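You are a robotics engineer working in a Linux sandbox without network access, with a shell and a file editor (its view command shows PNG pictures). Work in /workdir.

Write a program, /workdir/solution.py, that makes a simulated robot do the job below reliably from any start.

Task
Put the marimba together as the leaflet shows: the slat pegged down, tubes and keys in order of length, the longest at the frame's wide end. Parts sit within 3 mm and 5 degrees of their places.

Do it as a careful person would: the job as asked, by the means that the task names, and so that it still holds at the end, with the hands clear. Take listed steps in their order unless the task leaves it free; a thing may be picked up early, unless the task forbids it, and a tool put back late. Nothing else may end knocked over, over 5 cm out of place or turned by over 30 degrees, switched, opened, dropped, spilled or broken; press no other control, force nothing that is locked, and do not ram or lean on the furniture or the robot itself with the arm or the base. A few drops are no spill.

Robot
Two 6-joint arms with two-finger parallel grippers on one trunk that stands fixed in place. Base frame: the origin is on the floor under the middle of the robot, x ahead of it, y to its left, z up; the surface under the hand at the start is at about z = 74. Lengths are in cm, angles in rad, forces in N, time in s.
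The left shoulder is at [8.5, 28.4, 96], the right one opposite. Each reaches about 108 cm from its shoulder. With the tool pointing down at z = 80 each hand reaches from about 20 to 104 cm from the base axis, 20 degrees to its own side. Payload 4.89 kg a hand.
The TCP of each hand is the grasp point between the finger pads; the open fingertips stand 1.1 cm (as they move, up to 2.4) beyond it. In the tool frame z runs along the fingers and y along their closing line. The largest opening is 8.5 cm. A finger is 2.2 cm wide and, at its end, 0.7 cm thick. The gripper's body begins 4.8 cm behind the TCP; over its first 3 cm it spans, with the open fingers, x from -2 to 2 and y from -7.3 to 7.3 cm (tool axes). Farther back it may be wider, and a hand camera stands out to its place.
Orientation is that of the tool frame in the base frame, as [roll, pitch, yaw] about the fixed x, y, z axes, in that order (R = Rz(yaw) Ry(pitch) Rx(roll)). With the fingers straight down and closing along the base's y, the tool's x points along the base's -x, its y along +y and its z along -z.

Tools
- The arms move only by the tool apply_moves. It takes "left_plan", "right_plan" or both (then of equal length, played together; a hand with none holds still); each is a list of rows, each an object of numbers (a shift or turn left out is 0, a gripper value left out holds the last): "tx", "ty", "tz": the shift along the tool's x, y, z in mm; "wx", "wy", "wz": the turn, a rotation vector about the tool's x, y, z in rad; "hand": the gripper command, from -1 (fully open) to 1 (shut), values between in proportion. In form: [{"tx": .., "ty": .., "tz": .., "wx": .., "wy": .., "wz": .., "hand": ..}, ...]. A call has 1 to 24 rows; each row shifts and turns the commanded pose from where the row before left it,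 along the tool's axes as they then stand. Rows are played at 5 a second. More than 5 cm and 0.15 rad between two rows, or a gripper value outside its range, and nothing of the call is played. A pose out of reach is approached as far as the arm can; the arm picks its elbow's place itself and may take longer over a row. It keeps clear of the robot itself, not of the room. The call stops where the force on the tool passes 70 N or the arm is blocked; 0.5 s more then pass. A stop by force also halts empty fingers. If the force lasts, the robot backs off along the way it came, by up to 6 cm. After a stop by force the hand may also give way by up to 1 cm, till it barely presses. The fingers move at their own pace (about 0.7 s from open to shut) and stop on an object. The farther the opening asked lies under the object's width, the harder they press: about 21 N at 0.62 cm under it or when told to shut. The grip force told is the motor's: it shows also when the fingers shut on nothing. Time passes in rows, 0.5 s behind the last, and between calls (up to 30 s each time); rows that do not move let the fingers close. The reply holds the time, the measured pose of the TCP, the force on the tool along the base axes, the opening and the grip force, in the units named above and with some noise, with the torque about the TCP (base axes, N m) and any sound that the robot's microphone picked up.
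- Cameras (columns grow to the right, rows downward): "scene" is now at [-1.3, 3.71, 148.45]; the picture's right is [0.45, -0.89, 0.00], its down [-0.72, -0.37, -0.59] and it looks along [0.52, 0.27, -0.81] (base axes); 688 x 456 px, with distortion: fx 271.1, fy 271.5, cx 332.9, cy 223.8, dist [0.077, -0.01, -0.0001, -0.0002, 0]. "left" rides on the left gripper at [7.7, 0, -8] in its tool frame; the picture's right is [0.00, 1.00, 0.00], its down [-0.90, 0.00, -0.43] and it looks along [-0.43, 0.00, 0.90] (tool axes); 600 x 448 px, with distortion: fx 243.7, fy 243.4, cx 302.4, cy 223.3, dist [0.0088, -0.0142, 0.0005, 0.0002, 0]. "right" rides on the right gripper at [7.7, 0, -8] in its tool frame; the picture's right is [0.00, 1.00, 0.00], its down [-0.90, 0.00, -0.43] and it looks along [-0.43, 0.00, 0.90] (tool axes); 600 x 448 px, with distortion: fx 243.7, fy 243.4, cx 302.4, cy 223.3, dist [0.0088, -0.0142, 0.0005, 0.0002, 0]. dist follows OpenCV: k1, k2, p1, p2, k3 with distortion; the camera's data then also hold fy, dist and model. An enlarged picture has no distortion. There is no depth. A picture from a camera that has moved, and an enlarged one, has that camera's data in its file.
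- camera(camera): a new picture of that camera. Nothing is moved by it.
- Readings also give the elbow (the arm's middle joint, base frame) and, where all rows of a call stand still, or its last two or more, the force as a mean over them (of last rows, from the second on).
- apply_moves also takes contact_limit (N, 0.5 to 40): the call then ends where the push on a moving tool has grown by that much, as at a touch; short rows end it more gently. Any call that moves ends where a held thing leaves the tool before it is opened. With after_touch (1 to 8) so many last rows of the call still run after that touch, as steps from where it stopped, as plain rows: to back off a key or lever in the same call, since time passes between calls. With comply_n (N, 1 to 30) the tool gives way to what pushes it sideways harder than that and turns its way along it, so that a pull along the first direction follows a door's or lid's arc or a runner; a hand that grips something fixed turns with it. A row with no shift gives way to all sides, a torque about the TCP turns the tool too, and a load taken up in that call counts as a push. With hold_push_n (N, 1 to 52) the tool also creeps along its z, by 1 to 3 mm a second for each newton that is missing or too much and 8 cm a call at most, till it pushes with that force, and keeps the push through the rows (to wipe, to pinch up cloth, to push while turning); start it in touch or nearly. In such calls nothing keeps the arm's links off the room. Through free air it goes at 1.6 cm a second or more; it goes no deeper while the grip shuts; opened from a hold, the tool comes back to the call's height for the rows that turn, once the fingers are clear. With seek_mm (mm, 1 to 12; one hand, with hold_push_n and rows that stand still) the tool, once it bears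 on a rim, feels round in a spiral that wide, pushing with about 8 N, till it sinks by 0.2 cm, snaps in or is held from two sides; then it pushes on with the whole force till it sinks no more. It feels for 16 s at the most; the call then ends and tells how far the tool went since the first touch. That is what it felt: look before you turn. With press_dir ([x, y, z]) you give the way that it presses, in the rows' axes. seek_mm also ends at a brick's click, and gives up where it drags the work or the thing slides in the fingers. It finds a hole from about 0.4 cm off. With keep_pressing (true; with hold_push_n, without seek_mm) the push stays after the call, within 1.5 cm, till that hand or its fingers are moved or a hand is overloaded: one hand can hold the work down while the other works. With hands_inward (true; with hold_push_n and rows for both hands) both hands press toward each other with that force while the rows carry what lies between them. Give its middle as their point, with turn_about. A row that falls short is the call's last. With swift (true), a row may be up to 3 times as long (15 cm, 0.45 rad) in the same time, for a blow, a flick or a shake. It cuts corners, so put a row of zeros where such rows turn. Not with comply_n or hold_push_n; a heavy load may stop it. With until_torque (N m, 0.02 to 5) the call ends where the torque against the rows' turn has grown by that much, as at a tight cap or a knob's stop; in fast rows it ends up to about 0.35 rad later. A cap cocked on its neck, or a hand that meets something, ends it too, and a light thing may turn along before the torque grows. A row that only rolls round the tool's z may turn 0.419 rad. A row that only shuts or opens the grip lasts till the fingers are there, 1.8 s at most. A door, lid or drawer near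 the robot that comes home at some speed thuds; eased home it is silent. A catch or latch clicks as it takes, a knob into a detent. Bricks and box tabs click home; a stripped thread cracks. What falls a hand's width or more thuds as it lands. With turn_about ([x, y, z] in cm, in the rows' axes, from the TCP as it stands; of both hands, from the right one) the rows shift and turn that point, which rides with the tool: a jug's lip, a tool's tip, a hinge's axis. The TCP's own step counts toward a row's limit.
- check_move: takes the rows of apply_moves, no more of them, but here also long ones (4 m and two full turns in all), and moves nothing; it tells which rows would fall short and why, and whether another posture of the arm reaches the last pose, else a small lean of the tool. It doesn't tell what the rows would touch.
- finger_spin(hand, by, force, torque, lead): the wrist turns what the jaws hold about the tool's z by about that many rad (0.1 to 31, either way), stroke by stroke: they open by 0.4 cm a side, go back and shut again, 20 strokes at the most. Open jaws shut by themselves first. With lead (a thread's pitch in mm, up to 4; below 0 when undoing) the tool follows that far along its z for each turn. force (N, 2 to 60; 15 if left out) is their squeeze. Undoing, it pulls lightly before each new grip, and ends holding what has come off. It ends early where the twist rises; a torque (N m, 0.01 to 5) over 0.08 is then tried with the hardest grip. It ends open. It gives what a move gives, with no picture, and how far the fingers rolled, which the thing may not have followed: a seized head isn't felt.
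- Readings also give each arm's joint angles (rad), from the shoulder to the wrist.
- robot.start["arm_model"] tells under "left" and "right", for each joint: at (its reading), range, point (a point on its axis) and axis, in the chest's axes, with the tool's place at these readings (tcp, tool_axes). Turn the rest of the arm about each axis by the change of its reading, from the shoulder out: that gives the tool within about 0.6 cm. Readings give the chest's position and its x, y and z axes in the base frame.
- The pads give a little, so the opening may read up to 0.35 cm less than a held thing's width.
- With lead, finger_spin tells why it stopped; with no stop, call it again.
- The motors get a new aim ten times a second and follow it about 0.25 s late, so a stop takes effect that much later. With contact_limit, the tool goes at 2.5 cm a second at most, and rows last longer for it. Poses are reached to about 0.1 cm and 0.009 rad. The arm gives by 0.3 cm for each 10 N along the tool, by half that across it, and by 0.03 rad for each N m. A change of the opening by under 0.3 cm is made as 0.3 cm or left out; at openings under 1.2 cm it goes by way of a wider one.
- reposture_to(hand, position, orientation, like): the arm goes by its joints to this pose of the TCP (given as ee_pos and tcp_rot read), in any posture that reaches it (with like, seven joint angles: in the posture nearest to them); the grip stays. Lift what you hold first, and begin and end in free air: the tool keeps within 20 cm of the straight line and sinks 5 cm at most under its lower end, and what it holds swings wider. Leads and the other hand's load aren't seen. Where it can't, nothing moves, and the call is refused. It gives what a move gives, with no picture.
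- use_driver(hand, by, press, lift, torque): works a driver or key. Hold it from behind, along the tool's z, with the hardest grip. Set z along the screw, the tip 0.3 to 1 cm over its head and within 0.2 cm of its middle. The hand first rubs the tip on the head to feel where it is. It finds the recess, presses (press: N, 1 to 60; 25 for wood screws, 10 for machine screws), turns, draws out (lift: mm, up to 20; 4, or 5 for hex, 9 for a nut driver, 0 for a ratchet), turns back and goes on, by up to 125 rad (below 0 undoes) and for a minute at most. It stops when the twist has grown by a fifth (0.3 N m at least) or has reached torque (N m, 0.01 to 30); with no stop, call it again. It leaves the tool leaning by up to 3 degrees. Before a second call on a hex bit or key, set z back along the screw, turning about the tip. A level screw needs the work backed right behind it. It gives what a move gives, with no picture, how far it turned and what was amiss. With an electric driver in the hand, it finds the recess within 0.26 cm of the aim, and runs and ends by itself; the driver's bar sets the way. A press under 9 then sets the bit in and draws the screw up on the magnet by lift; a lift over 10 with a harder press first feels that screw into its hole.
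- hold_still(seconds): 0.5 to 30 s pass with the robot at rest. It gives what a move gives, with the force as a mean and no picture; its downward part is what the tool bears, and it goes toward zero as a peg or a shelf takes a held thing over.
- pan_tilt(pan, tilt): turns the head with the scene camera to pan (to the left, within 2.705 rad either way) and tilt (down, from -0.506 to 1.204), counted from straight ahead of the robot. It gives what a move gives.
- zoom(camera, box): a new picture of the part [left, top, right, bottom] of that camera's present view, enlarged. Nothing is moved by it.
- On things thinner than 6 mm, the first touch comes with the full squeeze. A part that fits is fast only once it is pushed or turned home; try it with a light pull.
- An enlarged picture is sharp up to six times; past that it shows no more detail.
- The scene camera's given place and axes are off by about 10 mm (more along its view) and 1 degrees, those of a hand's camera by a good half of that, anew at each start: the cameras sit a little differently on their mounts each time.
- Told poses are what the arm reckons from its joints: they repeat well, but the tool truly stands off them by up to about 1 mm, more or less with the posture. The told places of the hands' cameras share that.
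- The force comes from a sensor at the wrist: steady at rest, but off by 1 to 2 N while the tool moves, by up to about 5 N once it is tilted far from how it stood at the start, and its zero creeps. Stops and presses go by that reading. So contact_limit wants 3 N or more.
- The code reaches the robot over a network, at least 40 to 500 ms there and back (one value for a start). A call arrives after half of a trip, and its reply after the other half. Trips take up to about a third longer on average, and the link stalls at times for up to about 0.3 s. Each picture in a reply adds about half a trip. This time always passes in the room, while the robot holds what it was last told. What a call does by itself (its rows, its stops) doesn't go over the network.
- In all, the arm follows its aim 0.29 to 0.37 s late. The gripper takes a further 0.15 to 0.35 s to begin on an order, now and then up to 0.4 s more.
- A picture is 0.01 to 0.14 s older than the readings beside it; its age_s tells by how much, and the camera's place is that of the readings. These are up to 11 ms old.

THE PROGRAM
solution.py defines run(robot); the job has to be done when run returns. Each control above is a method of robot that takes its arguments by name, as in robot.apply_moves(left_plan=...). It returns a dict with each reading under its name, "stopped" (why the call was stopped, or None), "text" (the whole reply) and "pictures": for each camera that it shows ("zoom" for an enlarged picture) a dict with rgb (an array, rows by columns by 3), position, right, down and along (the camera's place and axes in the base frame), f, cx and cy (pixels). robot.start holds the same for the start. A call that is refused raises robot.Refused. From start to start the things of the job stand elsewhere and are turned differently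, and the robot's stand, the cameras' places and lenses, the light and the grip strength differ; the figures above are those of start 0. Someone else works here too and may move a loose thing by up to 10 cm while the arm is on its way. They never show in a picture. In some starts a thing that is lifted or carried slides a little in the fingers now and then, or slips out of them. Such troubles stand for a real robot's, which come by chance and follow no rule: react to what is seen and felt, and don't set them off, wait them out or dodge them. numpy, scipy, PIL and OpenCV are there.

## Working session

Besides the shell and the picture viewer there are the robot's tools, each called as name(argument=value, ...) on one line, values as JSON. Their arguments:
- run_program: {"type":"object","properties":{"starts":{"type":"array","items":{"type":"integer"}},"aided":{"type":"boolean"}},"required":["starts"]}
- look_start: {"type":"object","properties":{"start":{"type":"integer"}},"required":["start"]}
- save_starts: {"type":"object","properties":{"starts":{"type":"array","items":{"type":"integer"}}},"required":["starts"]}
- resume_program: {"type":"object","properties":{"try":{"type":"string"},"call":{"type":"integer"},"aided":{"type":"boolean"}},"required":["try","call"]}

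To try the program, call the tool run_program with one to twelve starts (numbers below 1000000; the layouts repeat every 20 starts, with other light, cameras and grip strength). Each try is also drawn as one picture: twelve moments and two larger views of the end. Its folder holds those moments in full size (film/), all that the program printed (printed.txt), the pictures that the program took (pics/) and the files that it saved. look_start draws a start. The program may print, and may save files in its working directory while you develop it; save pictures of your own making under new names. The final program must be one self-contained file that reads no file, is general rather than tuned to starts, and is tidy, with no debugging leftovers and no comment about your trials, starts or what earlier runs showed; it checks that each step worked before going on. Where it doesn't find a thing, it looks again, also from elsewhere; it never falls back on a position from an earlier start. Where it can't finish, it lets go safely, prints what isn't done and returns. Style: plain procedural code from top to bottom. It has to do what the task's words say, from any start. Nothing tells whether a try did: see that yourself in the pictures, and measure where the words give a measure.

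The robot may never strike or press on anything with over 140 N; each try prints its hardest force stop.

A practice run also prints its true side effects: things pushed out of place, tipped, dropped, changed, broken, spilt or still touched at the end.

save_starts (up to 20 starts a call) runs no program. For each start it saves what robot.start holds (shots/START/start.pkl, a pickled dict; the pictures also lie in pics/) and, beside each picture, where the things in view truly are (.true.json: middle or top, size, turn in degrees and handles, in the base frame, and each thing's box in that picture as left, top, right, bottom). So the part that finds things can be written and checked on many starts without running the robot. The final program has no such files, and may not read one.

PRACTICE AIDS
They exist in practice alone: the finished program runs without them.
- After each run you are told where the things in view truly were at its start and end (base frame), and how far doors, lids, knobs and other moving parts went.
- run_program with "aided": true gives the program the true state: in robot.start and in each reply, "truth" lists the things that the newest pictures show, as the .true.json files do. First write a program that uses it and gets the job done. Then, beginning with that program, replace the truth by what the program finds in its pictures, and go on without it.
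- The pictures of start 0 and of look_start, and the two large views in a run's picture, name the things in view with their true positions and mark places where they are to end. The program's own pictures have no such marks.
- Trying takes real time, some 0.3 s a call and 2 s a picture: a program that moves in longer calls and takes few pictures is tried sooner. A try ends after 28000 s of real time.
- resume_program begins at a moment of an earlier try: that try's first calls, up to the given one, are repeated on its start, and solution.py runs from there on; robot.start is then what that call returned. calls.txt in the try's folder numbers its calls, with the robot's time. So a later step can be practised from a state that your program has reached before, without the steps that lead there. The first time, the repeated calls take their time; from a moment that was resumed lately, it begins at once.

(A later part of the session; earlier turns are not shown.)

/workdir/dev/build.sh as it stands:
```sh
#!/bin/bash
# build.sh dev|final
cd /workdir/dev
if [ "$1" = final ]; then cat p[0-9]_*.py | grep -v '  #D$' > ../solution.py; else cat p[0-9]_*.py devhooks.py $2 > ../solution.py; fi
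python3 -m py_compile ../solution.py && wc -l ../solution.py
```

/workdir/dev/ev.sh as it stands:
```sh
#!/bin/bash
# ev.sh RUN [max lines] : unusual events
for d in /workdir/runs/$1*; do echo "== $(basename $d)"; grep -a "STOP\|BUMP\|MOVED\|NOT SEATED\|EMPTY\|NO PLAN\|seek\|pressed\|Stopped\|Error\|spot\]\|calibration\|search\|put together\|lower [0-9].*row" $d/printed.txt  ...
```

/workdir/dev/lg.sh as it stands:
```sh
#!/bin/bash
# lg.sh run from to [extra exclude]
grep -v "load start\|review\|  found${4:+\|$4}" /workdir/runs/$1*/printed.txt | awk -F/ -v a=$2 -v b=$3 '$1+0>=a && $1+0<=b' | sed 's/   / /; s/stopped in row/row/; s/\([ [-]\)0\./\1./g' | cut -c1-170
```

run_program(starts=[14,15,16,19,25,32,31,38,22,33], aided=true)

```text
start 14: the program ran to its end; ended at 1337 s after 567 calls; force stops 0; side effects: none; picture: runs/017_start14/film.png
truly, at the start (base frame, cm): marimba frame middle [49.9, 21.4, 81.7], turned -94.0 degrees; tube slat middle [32.9, 17.6, 74.4], turned -91.0 degrees; slat peg middle [37.3, -15.4, 76.3], turned -102.0 degrees; slat peg middle [37.0, -32.8, 76.1], turned -175.0 degrees; longest bamboo tube middle [29.5, -7.5, 79.8], turned -141.0 degrees; longest marimba key middle [52.6, 56.1, 74.5], turned -9.0 degrees; second longest marimba key middle [38.4, 54.6, 74.5], turned 5.0 degrees; third longest bamboo tube middle [38.2, -8.1, 78.9], turned -23.0 degrees; third longest marimba key middle [64.6, 58.2, 74.5], turned 179.0 degrees; middle bamboo tube middle [28.4, 41.2, 78.4], turned 97.0 degrees; middle marimba key middle [51.6, -11.4, 74.5], turned -11.0 degrees; third shortest bamboo tube middle [27.1, -20.4, 78.0], turned -94.0 degrees; third shortest marimba key middle [45.1, 54.0, 74.5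], turned 3.0 degrees; second shortest bamboo tube middle [29.6, 48.3, 77.5], turned 136.0 degrees; second shortest marimba key middle [60.1, -9.1, 74.5], turned 168.0 degrees; shortest bamboo tube middle [30.0, -13.8, 77.1], turned -82.0 degrees
truly, at the end (base frame, cm): marimba frame middle [49.9, 21.4, 81.7], turned -94.0 degrees; tube slat middle [50.0, 21.5, 84.9], turned -94.0 degrees; slat peg middle [51.3, 39.8, 84.9], turned 8.0 degrees; slat peg middle [48.6, 3.1, 84.9], turned -174.0 degrees; longest bamboo tube middle [51.1, 35.8, 81.4], turned -11.0 degrees; longest marimba key middle [51.0, 35.8, 88.2], turned -94.0 degrees; second longest bamboo tube middle [50.8, 31.0, 81.8], turned 157.0 degrees; second longest marimba key middle [50.7, 30.9, 88.2], turned -94.0 degrees; third longest bamboo tube middle [50.4, 26.3, 82.3], turned 78.0 degrees; third longest marimba key middle [50.3, 26.2, 88.2], turned 86.0 degrees; middle bamboo tube middle [50.0, 21.6, 82.7], turned 103.0 degrees; middle marimba key middle [50.0, 21.4, 88.2], turned 86.0 degrees; third shortest bamboo tube middle [49.6, 16.6, 83.2], turned -53.0 degrees; third shortest marimba key middle [49.6, 16.5, 88.2], turned 86.0 degrees; second shortest bamboo tube middle [49.2, 11.9, 83.6], turned 13.0 degrees; second shortest marimba key middle [49.2, 11.8, 88.2], turned -94.0 degrees

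start 15: the program ran to its end; ended at 1193 s after 589 calls; force stops 0; side effects: none; picture: runs/017_start15/film.png
truly, at the start (base frame, cm): marimba frame middle [52.8, 24.9, 81.7], turned -106.0 degrees; tube slat middle [30.5, 26.4, 74.4], turned -91.0 degrees; slat peg middle [33.1, 0.9, 76.1], turned 17.0 degrees; slat peg middle [35.2, -16.1, 76.1], turned 156.0 degrees; longest bamboo tube middle [27.6, -0.1, 79.8], turned -165.0 degrees; longest marimba key middle [51.0, 59.5, 74.5], turned 0.0 degrees; second longest bamboo tube middle [39.0, 76.1, 79.3], turned -1.0 degrees; second longest marimba key middle [36.7, 61.5, 74.5], turned -6.0 degrees; third longest bamboo tube middle [38.6, -0.9, 78.9], turned -149.0 degrees; third longest marimba key middle [59.0, 59.5, 74.5], turned 4.0 degrees; middle bamboo tube middle [28.9, 53.7, 78.4], turned 152.0 degrees; middle marimba key middle [51.6, -14.9, 74.5], turned 5.0 degrees; third shortest bamboo tube middle [34.7, -22.3, 78.0], turned -27.0 degrees; third shortest marimba key middle [43.0, 59.1, 74.5], turned 178.0 degrees; second shortest bamboo tube middle [28.6, 62.8, 77.5], turned -109.0 degrees; second shortest marimba key middle [75.2, 4.5, 74.5], turned 28.0 degrees
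truly, at the end (base frame, cm): marimba frame middle [52.8, 24.9, 81.7], turned -106.0 degrees; tube slat middle [52.9, 24.8, 84.9], turned 74.0 degrees; slat peg middle [47.8, 7.2, 84.9], turned 167.0 degrees; slat peg middle [57.9, 42.5, 84.9], turned -117.0 degrees; longest bamboo tube middle [56.9, 38.6, 81.4], turned -45.0 degrees; longest marimba key middle [56.7, 38.7, 88.2], turned -106.0 degrees; second longest bamboo tube middle [55.4, 33.9, 81.8], turned 13.0 degrees; second longest marimba key middle [55.5, 34.1, 88.2], turned -106.0 degrees; third longest bamboo tube middle [54.2, 29.3, 82.3], turned -34.0 degrees; third longest marimba key middle [54.1, 29.5, 88.2], turned -106.0 degrees; middle bamboo tube middle [52.9, 24.7, 82.7], turned 166.0 degrees; middle marimba key middle [52.9, 24.8, 88.2], turned 74.0 degrees; third shortest bamboo tube middle [51.5, 20.1, 83.2], turned 3.0 degrees; third shortest marimba key middle [51.5, 20.3, 88.2], turned 74.0 degrees; second shortest bamboo tube middle [50.3, 15.5, 83.6], turned -137.0 degrees; second shortest marimba key middle [50.2, 15.7, 88.2], turned 74.0 degrees

start 16: the program ran to its end; ended at 1305 s after 591 calls; force stops 0; side effects: none; picture: runs/017_start16/film.png
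truly, at the start (base frame, cm): marimba frame middle [54.0, 15.3, 81.7], turned -86.0 degrees; tube slat middle [33.4, 11.1, 74.4], turned -92.0 degrees; slat peg middle [42.9, -16.1, 76.1], turned -14.0 degrees; slat peg middle [40.3, -34.7, 76.1], turned -109.0 degrees; longest bamboo tube middle [31.0, -12.4, 79.8], turned -95.0 degrees; longest marimba key middle [58.0, 48.9, 74.5], turned -18.0 degrees; second longest bamboo tube middle [35.8, 57.3, 79.3], turned 159.0 degrees; second longest marimba key middle [44.3, 47.8, 74.5], turned -1.0 degrees; third longest bamboo tube middle [41.0, -9.1, 78.9], turned 23.0 degrees; third longest marimba key middle [74.0, 55.9, 74.5], turned 146.0 degrees; middle bamboo tube middle [34.8, 37.1, 78.4], turned 1.0 degrees; middle marimba key middle [55.4, -19.1, 74.5], turned -1.0 degrees; third shortest bamboo tube middle [35.3, -27.1, 78.0], turned 94.0 degrees; third shortest marimba key middle [49.7, 50.8, 74.5], turned 4.0 degrees; second shortest bamboo tube middle [30.6, 43.9, 77.5], turned -2.0 degrees; second shortest marimba key middle [66.9, -17.0, 74.5], turned 67.0 degrees
truly, at the end (base frame, cm): marimba frame middle [54.0, 15.3, 81.7], turned -86.0 degrees; tube slat middle [53.9, 15.3, 84.9], turned -86.0 degrees; slat peg middle [52.7, 33.7, 85.0], turned 105.0 degrees; slat peg middle [55.1, -3.1, 84.9], turned -95.0 degrees; longest bamboo tube middle [52.9, 29.7, 81.4], turned -135.0 degrees; longest marimba key middle [52.9, 29.6, 88.2], turned -86.0 degrees; second longest bamboo tube middle [53.3, 24.9, 81.8], turned 28.0 degrees; second longest marimba key middle [53.2, 24.9, 88.2], turned -86.0 degrees; third longest bamboo tube middle [53.6, 20.1, 82.3], turned 58.0 degrees; third longest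 marimba key middle [53.7, 20.1, 88.2], turned 94.0 degrees; middle bamboo tube middle [53.9, 15.3, 82.7], turned -70.0 degrees; middle marimba key middle [53.9, 15.3, 88.2], turned 94.0 degrees; third shortest bamboo tube middle [54.2, 10.6, 83.2], turned 37.0 degrees; third shortest marimba key middle [54.2, 10.5, 88.2], turned -86.0 degrees; second shortest bamboo tube middle [54.5, 5.8, 83.6], turned 32.0 degrees; second shortest marimba key middle [54.5, 5.6, 88.2], turned 94.0 degrees

start 19: the program ran to its end; ended at 1411 s after 563 calls; force stops 0; side effects: none; picture: runs/017_start19/film.png
truly, at the start (base frame, cm): marimba frame middle [55.1, 19.0, 81.7], turned -84.0 degrees; tube slat middle [38.6, 20.0, 74.4], turned -90.0 degrees; slat peg middle [49.8, -8.9, 76.1], turned -34.0 degrees; slat peg middle [47.6, -29.8, 76.1], turned -14.0 degrees; longest bamboo tube middle [37.9, -5.2, 79.8], turned -112.0 degrees; longest marimba key middle [60.9, 56.5, 74.5], turned 7.0 degrees; second longest bamboo tube middle [38.3, 58.4, 79.3], turned -124.0 degrees; second longest marimba key middle [48.8, 59.0, 74.5], turned -2.0 degrees; third longest bamboo tube middle [44.3, -10.5, 78.9], turned -63.0 degrees; third longest marimba key middle [86.1, 52.0, 74.5], turned 108.0 degrees; middle bamboo tube middle [45.4, 45.3, 78.4], turned 81.0 degrees; middle marimba key middle [59.9, -13.9, 74.5], turned 0.0 degrees; third shortest bamboo tube middle [38.8, -24.7, 78.0], turned -18.0 degrees; third shortest marimba key middle [54.1, 52.5, 74.5], turned 1.0 degrees; second shortest bamboo tube middle [36.8, 48.2, 77.5], turned 115.0 degrees; second shortest marimba key middle [68.6, -15.3, 74.5], turned -169.0 degrees
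truly, at the end (base frame, cm): marimba frame middle [55.1, 19.0, 81.7], turned -84.0 degrees; tube slat middle [55.1, 19.1, 84.9], turned 96.0 degrees; slat peg middle [56.9, 0.7, 84.9], turned -51.0 degrees; slat peg middle [53.3, 37.3, 84.9], turned 40.0 degrees; longest bamboo tube middle [53.6, 33.4, 81.4], turned 24.0 degrees; longest marimba key middle [53.7, 33.4, 88.2], turned -85.0 degrees; second longest bamboo tube middle [54.0, 28.7, 81.8], turned 105.0 degrees; second longest marimba key middle [54.2, 28.5, 88.2], turned -84.0 degrees; third longest bamboo tube middle [54.6, 24.0, 82.3], turned -72.0 degrees; third longest marimba key middle [54.6, 23.7, 88.2], turned 96.0 degrees; middle bamboo tube middle [55.1, 19.2, 82.7], turned -175.0 degrees; middle marimba key middle [55.2, 18.9, 88.2], turned 96.0 degrees; third shortest bamboo tube middle [55.5, 14.3, 83.2], turned 48.0 degrees; third shortest marimba key middle [55.6, 14.2, 88.2], turned -84.0 degrees; second shortest bamboo tube middle [56.0, 9.7, 83.6], turned 149.0 degrees; second shortest marimba key middle [56.1, 9.4, 88.2], turned 96.0 degrees

start 25: the program ran to its end; ended at 1367 s after 606 calls; force stops 0; side effects: none; picture: runs/017_start25/film.png
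truly, at the start (base frame, cm): marimba frame middle [55.8, 13.1, 81.7], turned -88.0 degrees; tube slat middle [37.0, 14.8, 74.4], turned -103.0 degrees; slat peg middle [44.3, -18.6, 76.3], turned -88.0 degrees; slat peg middle [59.4, -32.5, 76.1], turned 130.0 degrees; longest bamboo tube middle [35.3, -18.2, 79.8], turned 125.0 degrees; longest marimba key middle [54.7, 47.8, 74.5], turned 1.0 degrees; second longest bamboo tube middle [35.4, 58.3, 79.3], turned -22.0 degrees; second longest marimba key middle [42.4, 47.7, 74.5], turned 7.0 degrees; third longest bamboo tube middle [44.2, -12.5, 78.9], turned -94.0 degrees; third longest marimba key middle [74.6, 50.7, 74.5], turned 103.0 degrees; middle bamboo tube middle [35.8, 39.0, 78.4], turned -159.0 degrees; middle marimba key middle [57.3, -18.6, 74.5], turned 11.0 degrees; third shortest bamboo tube middle [38.5, -35.0, 78.0], turned -35.0 degrees; third shortest marimba key middle [48.9, 50.0, 74.5], turned -1.0 degrees; second shortest bamboo tube middle [32.5, 51.7, 77.5], turned -93.0 degrees; second shortest marimba key middle [66.1, -21.1, 74.5], turned -180.0 degrees
truly, at the end (base frame, cm): marimba frame middle [55.8, 13.1, 81.7], turned -88.0 degrees; tube slat middle [55.7, 13.2, 84.9], turned -88.0 degrees; slat peg middle [54.9, 31.5, 84.9], turned -26.0 degrees; slat peg middle [56.5, -5.2, 84.9], turned 127.0 degrees; longest bamboo tube middle [55.2, 27.5, 81.4], turned 92.0 degrees; longest marimba key middle [55.3, 27.6, 88.2], turned -88.0 degrees; second longest bamboo tube middle [55.3, 22.8, 81.8], turned -161.0 degrees; second longest marimba key middle [55.4, 22.7, 88.2], turned -88.0 degrees; third longest bamboo tube middle [55.5, 17.9, 82.3], turned -47.0 degrees; third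 longest marimba key middle [55.5, 17.9, 88.2], turned 92.0 degrees; middle bamboo tube middle [55.6, 13.1, 82.7], turned 128.0 degrees; middle marimba key middle [55.8, 13.1, 88.2], turned 93.0 degrees; third shortest bamboo tube middle [55.9, 8.4, 83.2], turned 42.0 degrees; third shortest marimba key middle [56.0, 8.3, 88.2], turned -87.0 degrees; second shortest bamboo tube middle [56.0, 3.6, 83.6], turned 158.0 degrees; second shortest marimba key middle [56.2, 3.5, 88.2], turned 93.0 degrees

start 32: the program ran to its end; ended at 1106 s after 535 calls; force stops 0; side effects: none; picture: runs/017_start32/film.png
truly, at the start (base frame, cm): marimba frame middle [60.9, 30.2, 81.7], turned -89.0 degrees; tube slat middle [38.9, 30.7, 74.4], turned -86.0 degrees; slat peg middle [45.0, -12.1, 76.1], turned -63.0 degrees; slat peg middle [51.8, -21.9, 76.1], turned 30.0 degrees; longest bamboo tube middle [41.0, 2.6, 79.8], turned 7.0 degrees; longest marimba key middle [60.2, 71.6, 74.5], turned -176.0 degrees; second longest bamboo tube middle [47.7, 81.0, 79.3], turned 70.0 degrees; second longest marimba key middle [46.9, 61.2, 74.5], turned -5.0 degrees; third longest bamboo tube middle [48.4, 5.0, 78.9], turned 167.0 degrees; third longest marimba key middle [76.4, 71.3, 74.5], turned 173.0 degrees; middle bamboo tube middle [37.2, 53.8, 78.4], turned -93.0 degrees; middle marimba key middle [65.6, -9.9, 74.5], turned 171.0 degrees; third shortest bamboo tube middle [40.6, -18.3, 78.0], turned -56.0 degrees; third shortest marimba key middle [53.6, 66.9, 74.5], turned -6.0 degrees; second shortest bamboo tube middle [38.5, 67.7, 77.5], turned -152.0 degrees; second shortest marimba key middle [73.6, 2.9, 74.5], turned 180.0 degrees
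truly, at the end (base frame, cm): marimba frame middle [60.9, 30.2, 81.7], turned -89.0 degrees; tube slat middle [60.8, 30.2, 84.9], turned 91.0 degrees; slat peg middle [61.1, 11.8, 84.9], turned -93.0 degrees; slat peg middle [60.6, 48.6, 84.9], turned 91.0 degrees; longest bamboo tube middle [60.6, 44.6, 81.4], turned 127.0 degrees; longest marimba key middle [60.6, 44.6, 88.2], turned 91.0 degrees; second longest bamboo tube middle [60.7, 39.8, 81.8], turned 100.0 degrees; second longest marimba key middle [60.8, 39.7, 88.2], turned -89.0 degrees; third longest bamboo tube middle [60.7, 35.0, 82.3], turned -102.0 degrees; third longest marimba key middle [60.7, 34.9, 88.2], turned 91.0 degrees; middle marimba key middle [61.0, 30.2, 88.2], turned -89.0 degrees; third shortest bamboo tube middle [60.9, 25.4, 83.2], turned -70.0 degrees; third shortest marimba key middle [61.0, 25.4, 88.2], turned -89.0 degrees; second shortest bamboo tube middle [61.0, 20.6, 83.6], turned 86.0 degrees; second shortest marimba key middle [61.0, 20.6, 88.2], turned 91.0 degrees; shortest bamboo tube middle [61.0, 15.8, 84.1], turned -41.0 degrees

start 31: the program ran to its end; ended at 1257 s after 575 calls; force stops 0; side effects: none; picture: runs/017_start31/film.png
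truly, at the start (base frame, cm): marimba frame middle [56.4, 13.9, 81.7], turned -85.0 degrees; tube slat middle [38.2, 13.9, 74.4], turned -92.0 degrees; slat peg middle [48.0, -25.8, 76.3], turned -78.0 degrees; slat peg middle [37.6, -32.2, 74.8], turned -76.0 degrees; longest bamboo tube middle [43.7, -15.2, 79.8], turned 9.0 degrees; longest marimba key middle [60.6, 52.1, 74.5], turned 176.0 degrees; second longest bamboo tube middle [40.7, 66.5, 79.3], turned 172.0 degrees; second longest marimba key middle [49.1, 51.5, 74.5], turned 1.0 degrees; third longest bamboo tube middle [49.6, -13.0, 78.9], turned 173.0 degrees; third longest marimba key middle [72.4, 46.4, 74.5], turned 47.0 degrees; middle bamboo tube middle [39.8, 38.3, 78.4], turned -23.0 degrees; middle marimba key middle [61.6, -18.2, 74.5], turned 2.0 degrees; third shortest bamboo tube middle [42.0, -22.3, 78.0], turned -156.0 degrees; third shortest marimba key middle [54.1, 49.1, 74.5], turned 0.0 degrees; second shortest bamboo tube middle [40.4, 46.2, 77.5], turned -31.0 degrees; second shortest marimba key middle [77.2, -9.2, 74.5], turned 84.0 degrees
truly, at the end (base frame, cm): marimba frame middle [56.4, 13.9, 81.7], turned -85.0 degrees; tube slat middle [56.4, 14.0, 84.9], turned -85.0 degrees; slat peg middle [54.9, 32.3, 84.9], turned -52.0 degrees; slat peg middle [57.9, -4.4, 84.9], turned -6.0 degrees; longest bamboo tube middle [55.3, 28.4, 81.4], turned -31.0 degrees; longest marimba key middle [55.2, 28.2, 88.2], turned 95.0 degrees; second longest bamboo tube middle [55.7, 23.6, 81.8], turned 22.0 degrees; second longest marimba key middle [55.6, 23.4, 88.2], turned -85.0 degrees; third longest bamboo tube middle [56.1, 18.6, 82.3], turned -137.0 degrees; third longest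 marimba key middle [56.0, 18.7, 88.2], turned 95.0 degrees; middle bamboo tube middle [56.4, 13.9, 82.7], turned -93.0 degrees; middle marimba key middle [56.4, 13.9, 88.2], turned 95.0 degrees; third shortest bamboo tube middle [56.8, 9.1, 83.2], turned -107.0 degrees; third shortest marimba key middle [56.8, 9.1, 88.2], turned -85.0 degrees; second shortest bamboo tube middle [57.2, 4.4, 83.6], turned 3.0 degrees; second shortest marimba key middle [57.2, 4.3, 88.2], turned 95.0 degrees

start 38: the program ran to its end; ended at 1376 s after 604 calls; force stops 0; side effects: none; picture: runs/017_start38/film.png
truly, at the start (base frame, cm): marimba frame middle [50.6, 20.9, 81.7], turned -95.0 degrees; tube slat middle [34.8, 20.8, 74.4], turned -89.0 degrees; slat peg middle [44.7, -16.3, 76.3], turned -85.0 degrees; slat peg middle [50.7, -22.3, 76.1], turned 57.0 degrees; longest bamboo tube middle [32.0, -3.8, 79.8], turned 138.0 degrees; longest marimba key middle [57.9, 57.4, 74.5], turned 2.0 degrees; second longest bamboo tube middle [33.5, 62.7, 79.3], turned 150.0 degrees; second longest marimba key middle [44.2, 54.3, 74.5], turned 3.0 degrees; third longest bamboo tube middle [34.6, -10.1, 78.9], turned 113.0 degrees; third longest marimba key middle [69.5, 50.0, 74.5], turned 29.0 degrees; middle bamboo tube middle [34.7, 46.1, 78.4], turned 57.0 degrees; middle marimba key middle [59.8, -16.8, 74.5], turned 9.0 degrees; third shortest bamboo tube middle [32.4, -25.8, 78.0], turned -138.0 degrees; third shortest marimba key middle [51.6, 53.3, 74.5], turned -3.0 degrees; second shortest bamboo tube middle [30.9, 52.7, 77.5], turned -79.0 degrees; second shortest marimba key middle [71.8, -4.0, 74.5], turned -57.0 degrees
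truly, at the end (base frame, cm): marimba frame middle [50.6, 20.9, 81.7], turned -95.0 degrees; tube slat middle [50.7, 21.0, 84.9], turned -95.0 degrees; slat peg middle [49.1, 2.6, 84.9], turned -105.0 degrees; slat peg middle [52.2, 39.3, 84.9], turned 113.0 degrees; longest bamboo tube middle [52.0, 35.3, 81.4], turned -94.0 degrees; longest marimba key middle [51.9, 35.3, 88.2], turned -95.0 degrees; second longest bamboo tube middle [51.6, 30.5, 81.8], turned 175.0 degrees; second longest marimba key middle [51.5, 30.5, 88.2], turned -94.0 degrees; third longest bamboo tube middle [51.1, 25.8, 82.3], turned 102.0 degrees; third longest marimba key middle [51.1, 25.7, 88.2], turned 85.0 degrees; middle bamboo tube middle [50.8, 21.0, 82.7], turned -34.0 degrees; middle marimba key middle [50.7, 20.9, 88.2], turned 85.0 degrees; third shortest bamboo tube middle [50.3, 16.2, 83.2], turned -83.0 degrees; third shortest marimba key middle [50.2, 16.0, 88.2], turned 85.0 degrees; second shortest bamboo tube middle [49.9, 11.4, 83.6], turned 126.0 degrees; second shortest marimba key middle [49.9, 11.3, 88.2], turned -95.0 degrees

start 22: the program ran to its end; ended at 1299 s after 565 calls; force stops 0; side effects: none; picture: runs/017_start22/film.png
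truly, at the start (base frame, cm): marimba frame middle [62.1, 16.3, 81.7], turned -83.0 degrees; tube slat middle [44.7, 15.5, 74.4], turned -94.0 degrees; slat peg middle [55.2, -17.0, 76.1], turned 151.0 degrees; slat peg middle [48.2, -30.6, 76.1], turned 95.0 degrees; longest bamboo tube middle [44.5, -12.9, 79.8], turned -62.0 degrees; longest marimba key middle [65.6, 53.0, 74.5], turned 0.0 degrees; second longest bamboo tube middle [44.6, 57.9, 79.3], turned 4.0 degrees; second longest marimba key middle [52.7, 57.3, 74.5], turned -178.0 degrees; third longest bamboo tube middle [52.3, -9.6, 78.9], turned -44.0 degrees; third longest marimba key middle [81.6, 51.4, 74.5], turned -84.0 degrees; middle bamboo tube middle [41.5, 40.6, 78.4], turned -99.0 degrees; middle marimba key middle [66.8, -20.7, 74.5], turned 5.0 degrees; third shortest bamboo tube middle [42.5, -31.3, 78.0], turned 155.0 degrees; third shortest marimba key middle [60.2, 51.1, 74.5], turned -3.0 degrees; second shortest bamboo tube middle [42.1, 47.4, 77.5], turned -157.0 degrees; second shortest marimba key middle [72.5, -14.8, 74.5], turned -2.0 degrees
truly, at the end (base frame, cm): marimba frame middle [62.2, 16.3, 81.7], turned -83.0 degrees; tube slat middle [62.2, 16.3, 84.9], turned -83.0 degrees; slat peg middle [59.9, 34.6, 84.9], turned -140.0 degrees; slat peg middle [64.4, -2.0, 84.9], turned 89.0 degrees; longest bamboo tube middle [60.5, 30.6, 81.4], turned -93.0 degrees; longest marimba key middle [60.5, 30.6, 88.2], turned -83.0 degrees; second longest bamboo tube middle [61.0, 25.8, 81.8], turned -123.0 degrees; second longest marimba key middle [61.0, 25.8, 88.2], turned 97.0 degrees; third longest bamboo tube middle [61.6, 21.1, 82.3], turned -67.0 degrees; third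 longest marimba key middle [61.6, 21.0, 88.2], turned -83.0 degrees; middle bamboo tube middle [62.1, 16.4, 82.7], turned -162.0 degrees; middle marimba key middle [62.3, 16.3, 88.2], turned -82.0 degrees; third shortest bamboo tube middle [62.8, 11.6, 83.2], turned -139.0 degrees; third shortest marimba key middle [62.8, 11.5, 88.2], turned -83.0 degrees; second shortest bamboo tube middle [63.4, 6.8, 83.6], turned 125.0 degrees; second shortest marimba key middle [63.4, 6.7, 88.2], turned -83.0 degrees

start 33: the program ran to its end; ended at 1131 s after 548 calls; force stops 0; side effects: none; picture: runs/017_start33/film.png
truly, at the start (base frame, cm): marimba frame middle [46.6, 28.5, 81.7], turned -79.0 degrees; tube slat middle [26.2, 30.7, 74.4], turned -91.0 degrees; slat peg middle [33.4, -3.6, 76.1], turned -162.0 degrees; slat peg middle [43.2, -17.7, 76.1], turned -82.0 degrees; longest bamboo tube middle [30.2, 2.4, 79.8], turned 136.0 degrees; longest marimba key middle [50.2, 68.1, 74.5], turned -4.0 degrees; second longest bamboo tube middle [34.6, 81.2, 79.3], turned 86.0 degrees; second longest marimba key middle [38.4, 64.1, 74.5], turned -2.0 degrees; third longest bamboo tube middle [37.6, 3.1, 78.9], turned -87.0 degrees; third longest marimba key middle [59.3, 67.8, 74.5], turned 170.0 degrees; middle bamboo tube middle [24.2, 54.0, 78.4], turned 73.0 degrees; middle marimba key middle [51.5, -3.5, 74.5], turned 0.0 degrees; third shortest bamboo tube middle [27.2, -13.0, 78.0], turned 114.0 degrees; third shortest marimba key middle [43.7, 61.8, 74.5], turned 0.0 degrees; second shortest bamboo tube middle [28.5, 71.9, 77.5], turned 58.0 degrees; second shortest marimba key middle [69.2, 2.5, 74.5], turned 73.0 degrees
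truly, at the end (base frame, cm): marimba frame middle [46.7, 28.5, 81.7], turned -79.0 degrees; tube slat middle [46.8, 28.4, 84.9], turned 101.0 degrees; slat peg middle [50.2, 10.4, 84.9], turned 67.0 degrees; slat peg middle [43.3, 46.5, 84.9], turned 0.0 degrees; longest bamboo tube middle [44.1, 42.5, 81.4], turned -78.0 degrees; longest marimba key middle [44.0, 42.7, 88.2], turned -79.0 degrees; second longest bamboo tube middle [45.0, 37.8, 81.8], turned 107.0 degrees; second longest marimba key middle [44.9, 37.9, 88.2], turned -79.0 degrees; third longest bamboo tube middle [45.9, 33.1, 82.3], turned -84.0 degrees; third longest marimba key middle [45.8, 33.2, 88.2], turned 101.0 degrees; middle bamboo tube middle [46.8, 28.5, 82.7], turned 99.0 degrees; middle marimba key middle [46.7, 28.4, 88.2], turned 101.0 degrees; third shortest bamboo tube middle [47.8, 23.7, 83.2], turned 154.0 degrees; third shortest marimba key middle [47.6, 23.8, 88.2], turned -79.0 degrees; second shortest bamboo tube middle [48.6, 18.9, 83.6], turned 54.0 degrees; second shortest marimba key middle [48.4, 19.0, 88.2], turned 101.0 degrees
```

```bash
cd /workdir/dev; ./ev.sh 017 40; ls ../runs/017_start19 | grep -v "^v[0-9]"; ls ../runs/017_start19/film
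```

```text
== 017_start14
229/50 STOP left row 6: the held thing left the tool [28.58 41.25 87.18 .26 .20] [28.50 41.57 87.17 .26 .20] .00 [-.70 -.02 -.45]
229/50 EMPTY HAND False
233/51 search {'tube'} [28.33 41.18 33 0] [[3]]
235/52 search {'tube'} [33.33 32.18 33 .80] [[]]
235/52 PLAN tube 3 left 2.71 4.50 [spot] [37.84 41.14 76.96 -.97 .04] [3.55 .00 1.35]
354/74 lower 3.20 3.75 [.00 .70 .60] row 15
355/74 lower 3.20 3.75 [.30 .60 .70] row 5:
358/74 lower 3.20 3.74 [.60 .20 .50] row 5:
500/103 MOVED [[key 5]]
505/104 search {'key'} [60.37 -9.25 33 0] [[5]]
507/105 search {'key'} [65.37 -18.25 33 .80] [[]]
The marimba is put together.
== 017_start15
174/41 lower 7.70 8.31 [-.20 -.70 .50] row 15:
175/41 lower 7.70 8.31 [-.20 -.40 .90] row 4: 
371/66 lower 3.20 3.67 [.70 .00 .70] row 16
372/66 lower 3.20 3.66 [-.10 .00 1.30] row 4:
495/91 MOVED [[key 4]]
498/92 search {'key'} [43.05 59.12 33 0] [[4]]
500/93 search {'key'} [48.05 50.12 33 .80] [[]]
The marimba is put together.
== 017_start16
287/57 lower 5.00 5.59 [.00 .30 .40] row 14
288/57 lower 5.00 5.59 [.10 .00 .40] row 4:
295/58 lower 5.00 5.61 [-.10 .30 .30] row 16
296/58 lower 5.00 5.60 [.00 .20 .10] row 4:
527/97 MOVED [[key 5]]
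530/98 search {'key'} [67.03 -16.89 33 0] [[5]]
532/99 search {'key'} [72.03 -25.89 33 .80] [[]]
The marimba is put together.
== 017_start19
41/16 STOP right row 6: the held thing left the tool [38.66 17.63 79.49 1.57 .00] [38.64 17.80 79.62 1.57 .00] 3.07 [-.11 -.17 -.3
44/17 EMPTY HAND False
50/18 search {'slat'} [55.09 18.99 33 0] [[0]]
52/19 search {'slat'} [60.09 9.99 33 .80] [[]]
191/46 lower 7.70 8.29 [.10 -.30 1.40] row 14:
192/46 lower 7.70 8.29 [.20 -.50 1.00] row 3: 
195/46 lower 7.70 8.29 [.00 -.40 .90] row 5: 
198/46 lower 7.70 8.30 [.10 -.30 -.20] row 5: 
201/46 lower 7.70 8.30 [.70 .00 .50] row 5: 
248/55 STOP left row 7: the held thing left the tool [45.58 45.22 101.59 -.79 .00] [55.14 18.89 101.66 -.95 .00] .00 [.30 -.10 .70
248/55 EMPTY HAND False
252/56 search {'tube'} [45.52 45.25 33 0] [[3]]
254/57 search {'tube'} [50.52 36.25 33 .80] [[]]
329/71 lower 4.10 4.80 [.90 -.30 .90] row 15:
330/71 lower 4.10 4.80 [.10 -.20 1.00] row 4: 
336/72 lower 4.10 4.81 [.70 -.20 .80] row 14:
337/72 lower 4.10 4.81 [.40 -.50 1.10] row 4: 
The marimba is put together.
== 017_start22
74/23 STOP left row 6: the held thing left the tool [55.12 -16.87 96.04 -1.05 .01] [59.72 34.46 96.68 .12 .00] .00 [-.20 .10 .00]
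74/23 EMPTY HAND False
80/24 search {'peg'} [55.18 -16.93 33 0] [[0]]
82/25 search {'peg'} [60.18 -25.93 33 .80] [[]]
424/84 STOP left row 7: the held thing left the tool [81.43 51.35 94.17 .10 .00] [61.61 21.01 94.14 .12 .00] .00 [-.10 1.00 .40]
424/84 EMPTY HAND False
428/85 search {'key'} [81.39 51.35 33 0] [[2]]
430/86 search {'key'} [86.39 42.35 33 .80] [[]]
The marimba is put together.
== 017_start25
34/15 search {'peg', 'tube', 'key', 'slat', 'block'} [55.74 13.22 33 0] [[0] [] [] [] []]
36/16 search {'peg', 'tube', 'key', 'slat', 'block'} [60.74 4.22 33 .80] [[0] [] [] [] []]
38/17 search {'peg', 'tube', 'key', 'slat', 'block'} [60.74 22.22 33 -.80] [[] [] [] [] []]
The marimba is put together.
== 017_start31
123/30 pressed -.06
256/51 lower 5.90 6.49 [.20 .00 1.40] row 15:
257/51 lower 5.90 6.49 [.60 -.30 1.30] row 4: 
The marimba is put together.
== 017_start32
The marimba is put together.
== 017_start33
24/10 STOP right out of reach [32.90 29.88 96.20 -.08 .00] [32.56 29.59 96.00 -.00 .00] 8.53 [.40 -.40 .10]
84/25 lower 2.00 2.42 [.30 -.60 .20] row 13:
166/41 lower 7.70 8.31 [.20 -.60 .70] row 16:
167/41 lower 7.70 8.31 [.30 -.20 .80] row 4: 
170/41 lower 7.70 8.32 [.20 -.30 .50] row 5: 
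173/41 lower 7.70 8.30 [-.10 -.70 .60] row 5: 
179/42 lower 7.70 8.29 [-.30 -.60 .70] row 15:
180/42 lower 7.70 8.28 [-.30 -.40 .70] row 4: 
189/43 lower 7.70 8.28 [-.40 -.30 .30] row 15:
190/43 lower 7.70 8.28 [.00 -.20 .40] row 3: 
193/43 lower 7.70 8.28 [-.40 -.50 .20] row 5: 
201/44 lower 7.70 8.27 [-.60 -.10 .60] row 14:
202/44 lower 7.70 8.27 [-.60 -.20 .60] row 4: 
The marimba is put together.
== 017_start38
185/44 STOP left row 5: the held thing left the tool [34.61 -10.10 99.03 -.79 .00] [51.02 25.68 102.54 .96 .00] .00 [.60 -.50 .30]
185/44 EMPTY HAND False
191/45 search {'tube'} [34.61 -10.11 33 0] [[2]]
194/46 search {'tube'} [39.61 -19.11 33 .80] [[]]
194/46 PLAN tube 2 right 1.12 4.50 [spot] [37.10 -6.35 76.96 .81 .03] [4.00 .00 1.35]
523/102 STOP right row 5: the held thing left the tool [71.78 -4.06 89.34 .57 .00] [49.88 11.32 94.14 -.08 .00] .00 [-.70 -.80 .70
523/102 EMPTY HAND False
527/103 search {'key'} [71.75 -4.08 33 0] [[5]]
529/104 search {'key'} [76.75 -13.08 33 .80] [[]]
569/111 STOP left row 5: the held thing left the tool [51.48 -11.82 90.71 -1.76 .00] [49.45 6.56 94.21 -.08 .00] .00 [.40 .00 .60]
569/111 EMPTY HAND False
575/112 search {'key'} [51.47 -11.82 33 0] [[6]]
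577/113 search {'key'} [56.47 -20.82 33 .80] [[]]
The marimba is put together.
calls.txt
film
film.png
pics
printed.txt
solution.py
00_0s.png
01_46s.png
02_92s.png
03_167s.png
04_237s.png
05_339s.png
06_468s.png
07_653s.png
08_902s.png
09_1061s.png
10_1245s.png
11_1411s.png
```

View /workdir/runs/017_start19/film.png

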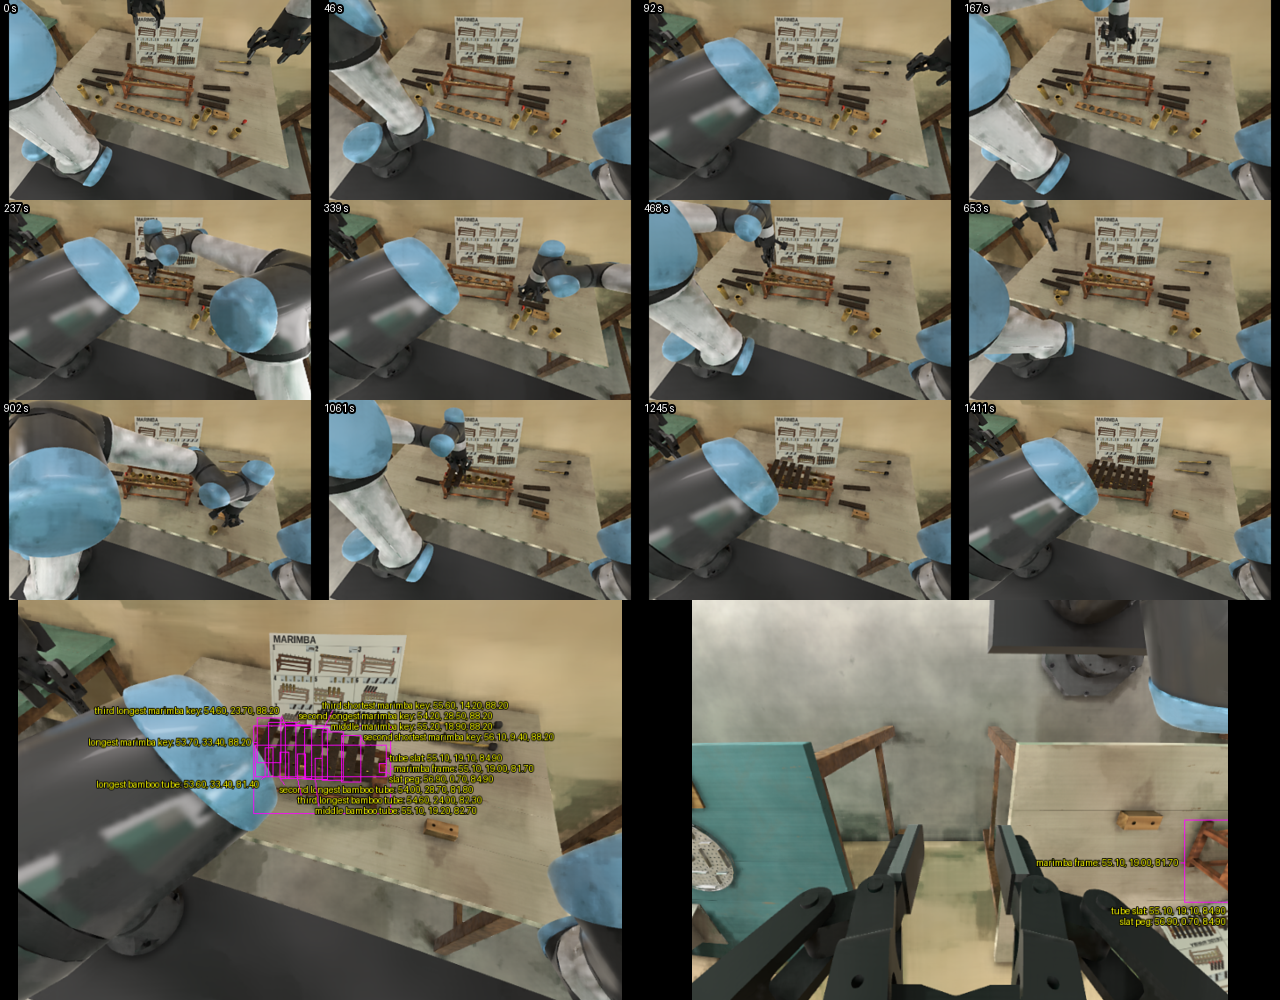

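```bash
cd /workdir/dev; cat > lint.py <<'E'
import ast,re,collections
src=open('/workdir/solution.py').read(); t=ast.parse(src)
loads=collections.Counter(n.id for n in ast.walk(t) if isinstance(n,ast.Name) and isinstance(n.ctx,ast.Load))
for n in t.body:
    names=[n.name] if isinstance(n,(ast.FunctionDef,ast.ClassDef)) else [x.id for x in n.targets] if isinstance(n,ast.Assign) else [a.asname or a.name for a in n.names] if isinstance(n,(ast.Import,ast.ImportFrom)) else []
    for x in names:
        if not loads[x] and x!='run': print('unused global',x)
for f in ast.walk(t):
    if isinstance(f,ast.FunctionDef):
        L={n.id for n in ast.walk(f) if isinstance(n,ast.Name) and isinstance(n.ctx,ast.Load)}
        S={n.id for n in ast.walk(f) if isinstance(n,ast.Name) and isinstance(n.ctx,ast.Store)}|{a.arg for a in f.args.args}
        for x in S-L-{'_'}: print('unused local',f.name,x)
        G={n.name for n in t.body if isinstance(n,ast.FunctionDef)}
        for x in S&G: print('shadows',f.name,x)
import builtins
defined={n.id for n in ast.walk(t) if isinstance(n,ast.Name) and isinstance(n.ctx,ast.Store)}|{a.arg for a in ast.walk(t) if isinstance(a,ast.arg)}|{n.name for n in ast.walk(t) if isinstance(n,(ast.FunctionDef,ast.ClassDef,ast.ExceptHandler))}|{a.asname or a.name for a in ast.walk(t) if isinstance(a,ast.alias)}
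print('undefined',set(loads)-defined-set(dir(builtins)))
for i,l in enumerate(src.splitlines(),1):
    if len(l)>116: print('long',i,len(l))
print(re.findall(r'\n\n\n\n',src))
E
./build.sh final; python3 lint.py; ./lg.sh 017_start19 30 60
```

```text
1738 ../solution.py
shadows colour_maps steps
shadows match_edges line
shadows match_edges steps
shadows rows_between steps
shadows settle_at attempt
unused local bring_home tilt
undefined set()
long 120 117
long 1098 119
long 1236 120
long 1285 122
long 1464 119
long 1580 122
[]
31/14 WORLD f0(55.1,19.0) s0(38.6,20.0) k5(68.6,-15.3) k0(61.0,56.6) k4(54.1,52.5) k6(55.0,-13.8) k1(48.9,59.1) k3(60.0,-13.9) k2(86.1,52.0) b0(49.0,-18.5) t1(38.3,58.4) 
31/14 PLAN slat 0 right 3.46 5.70 [name kind rank seat] [38.60 17.63 76.40 1.57 .00] [-2.40 .00 2.40]
40/16 gripped 4.19 [-.06 .01 .06] [-.09 .07 .19]
41/16 STOP right row 6 (right hand): the held thing left the tool; the commanded pose is now the measured one [38.66 17.63 79.49 1.57 .00] [38.64 17.80 79.62 1.57 .00] 3.
44/17 EMPTY HAND False
50/18 search {'slat'} [55.09 18.99 33 0] [[0]]
52/19 search {'slat'} [60.09 9.99 33 .80] [[]]
52/19 WORLD f0(55.1,19.0) k5(68.6,-15.3) k0(61.0,56.6) k4(54.1,52.5) k6(55.0,-13.8) k1(48.9,59.1) k3(60.0,-13.9) k2(86.1,52.0) b0(49.0,-18.5) t1(38.3,58.4) t0(37.9,-5.2) 
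52/19 PLAN slat 0 right 3.48 5.70 [name kind rank seat] [38.86 17.54 76.40 1.58 .00] [-2.40 .00 2.40]
```

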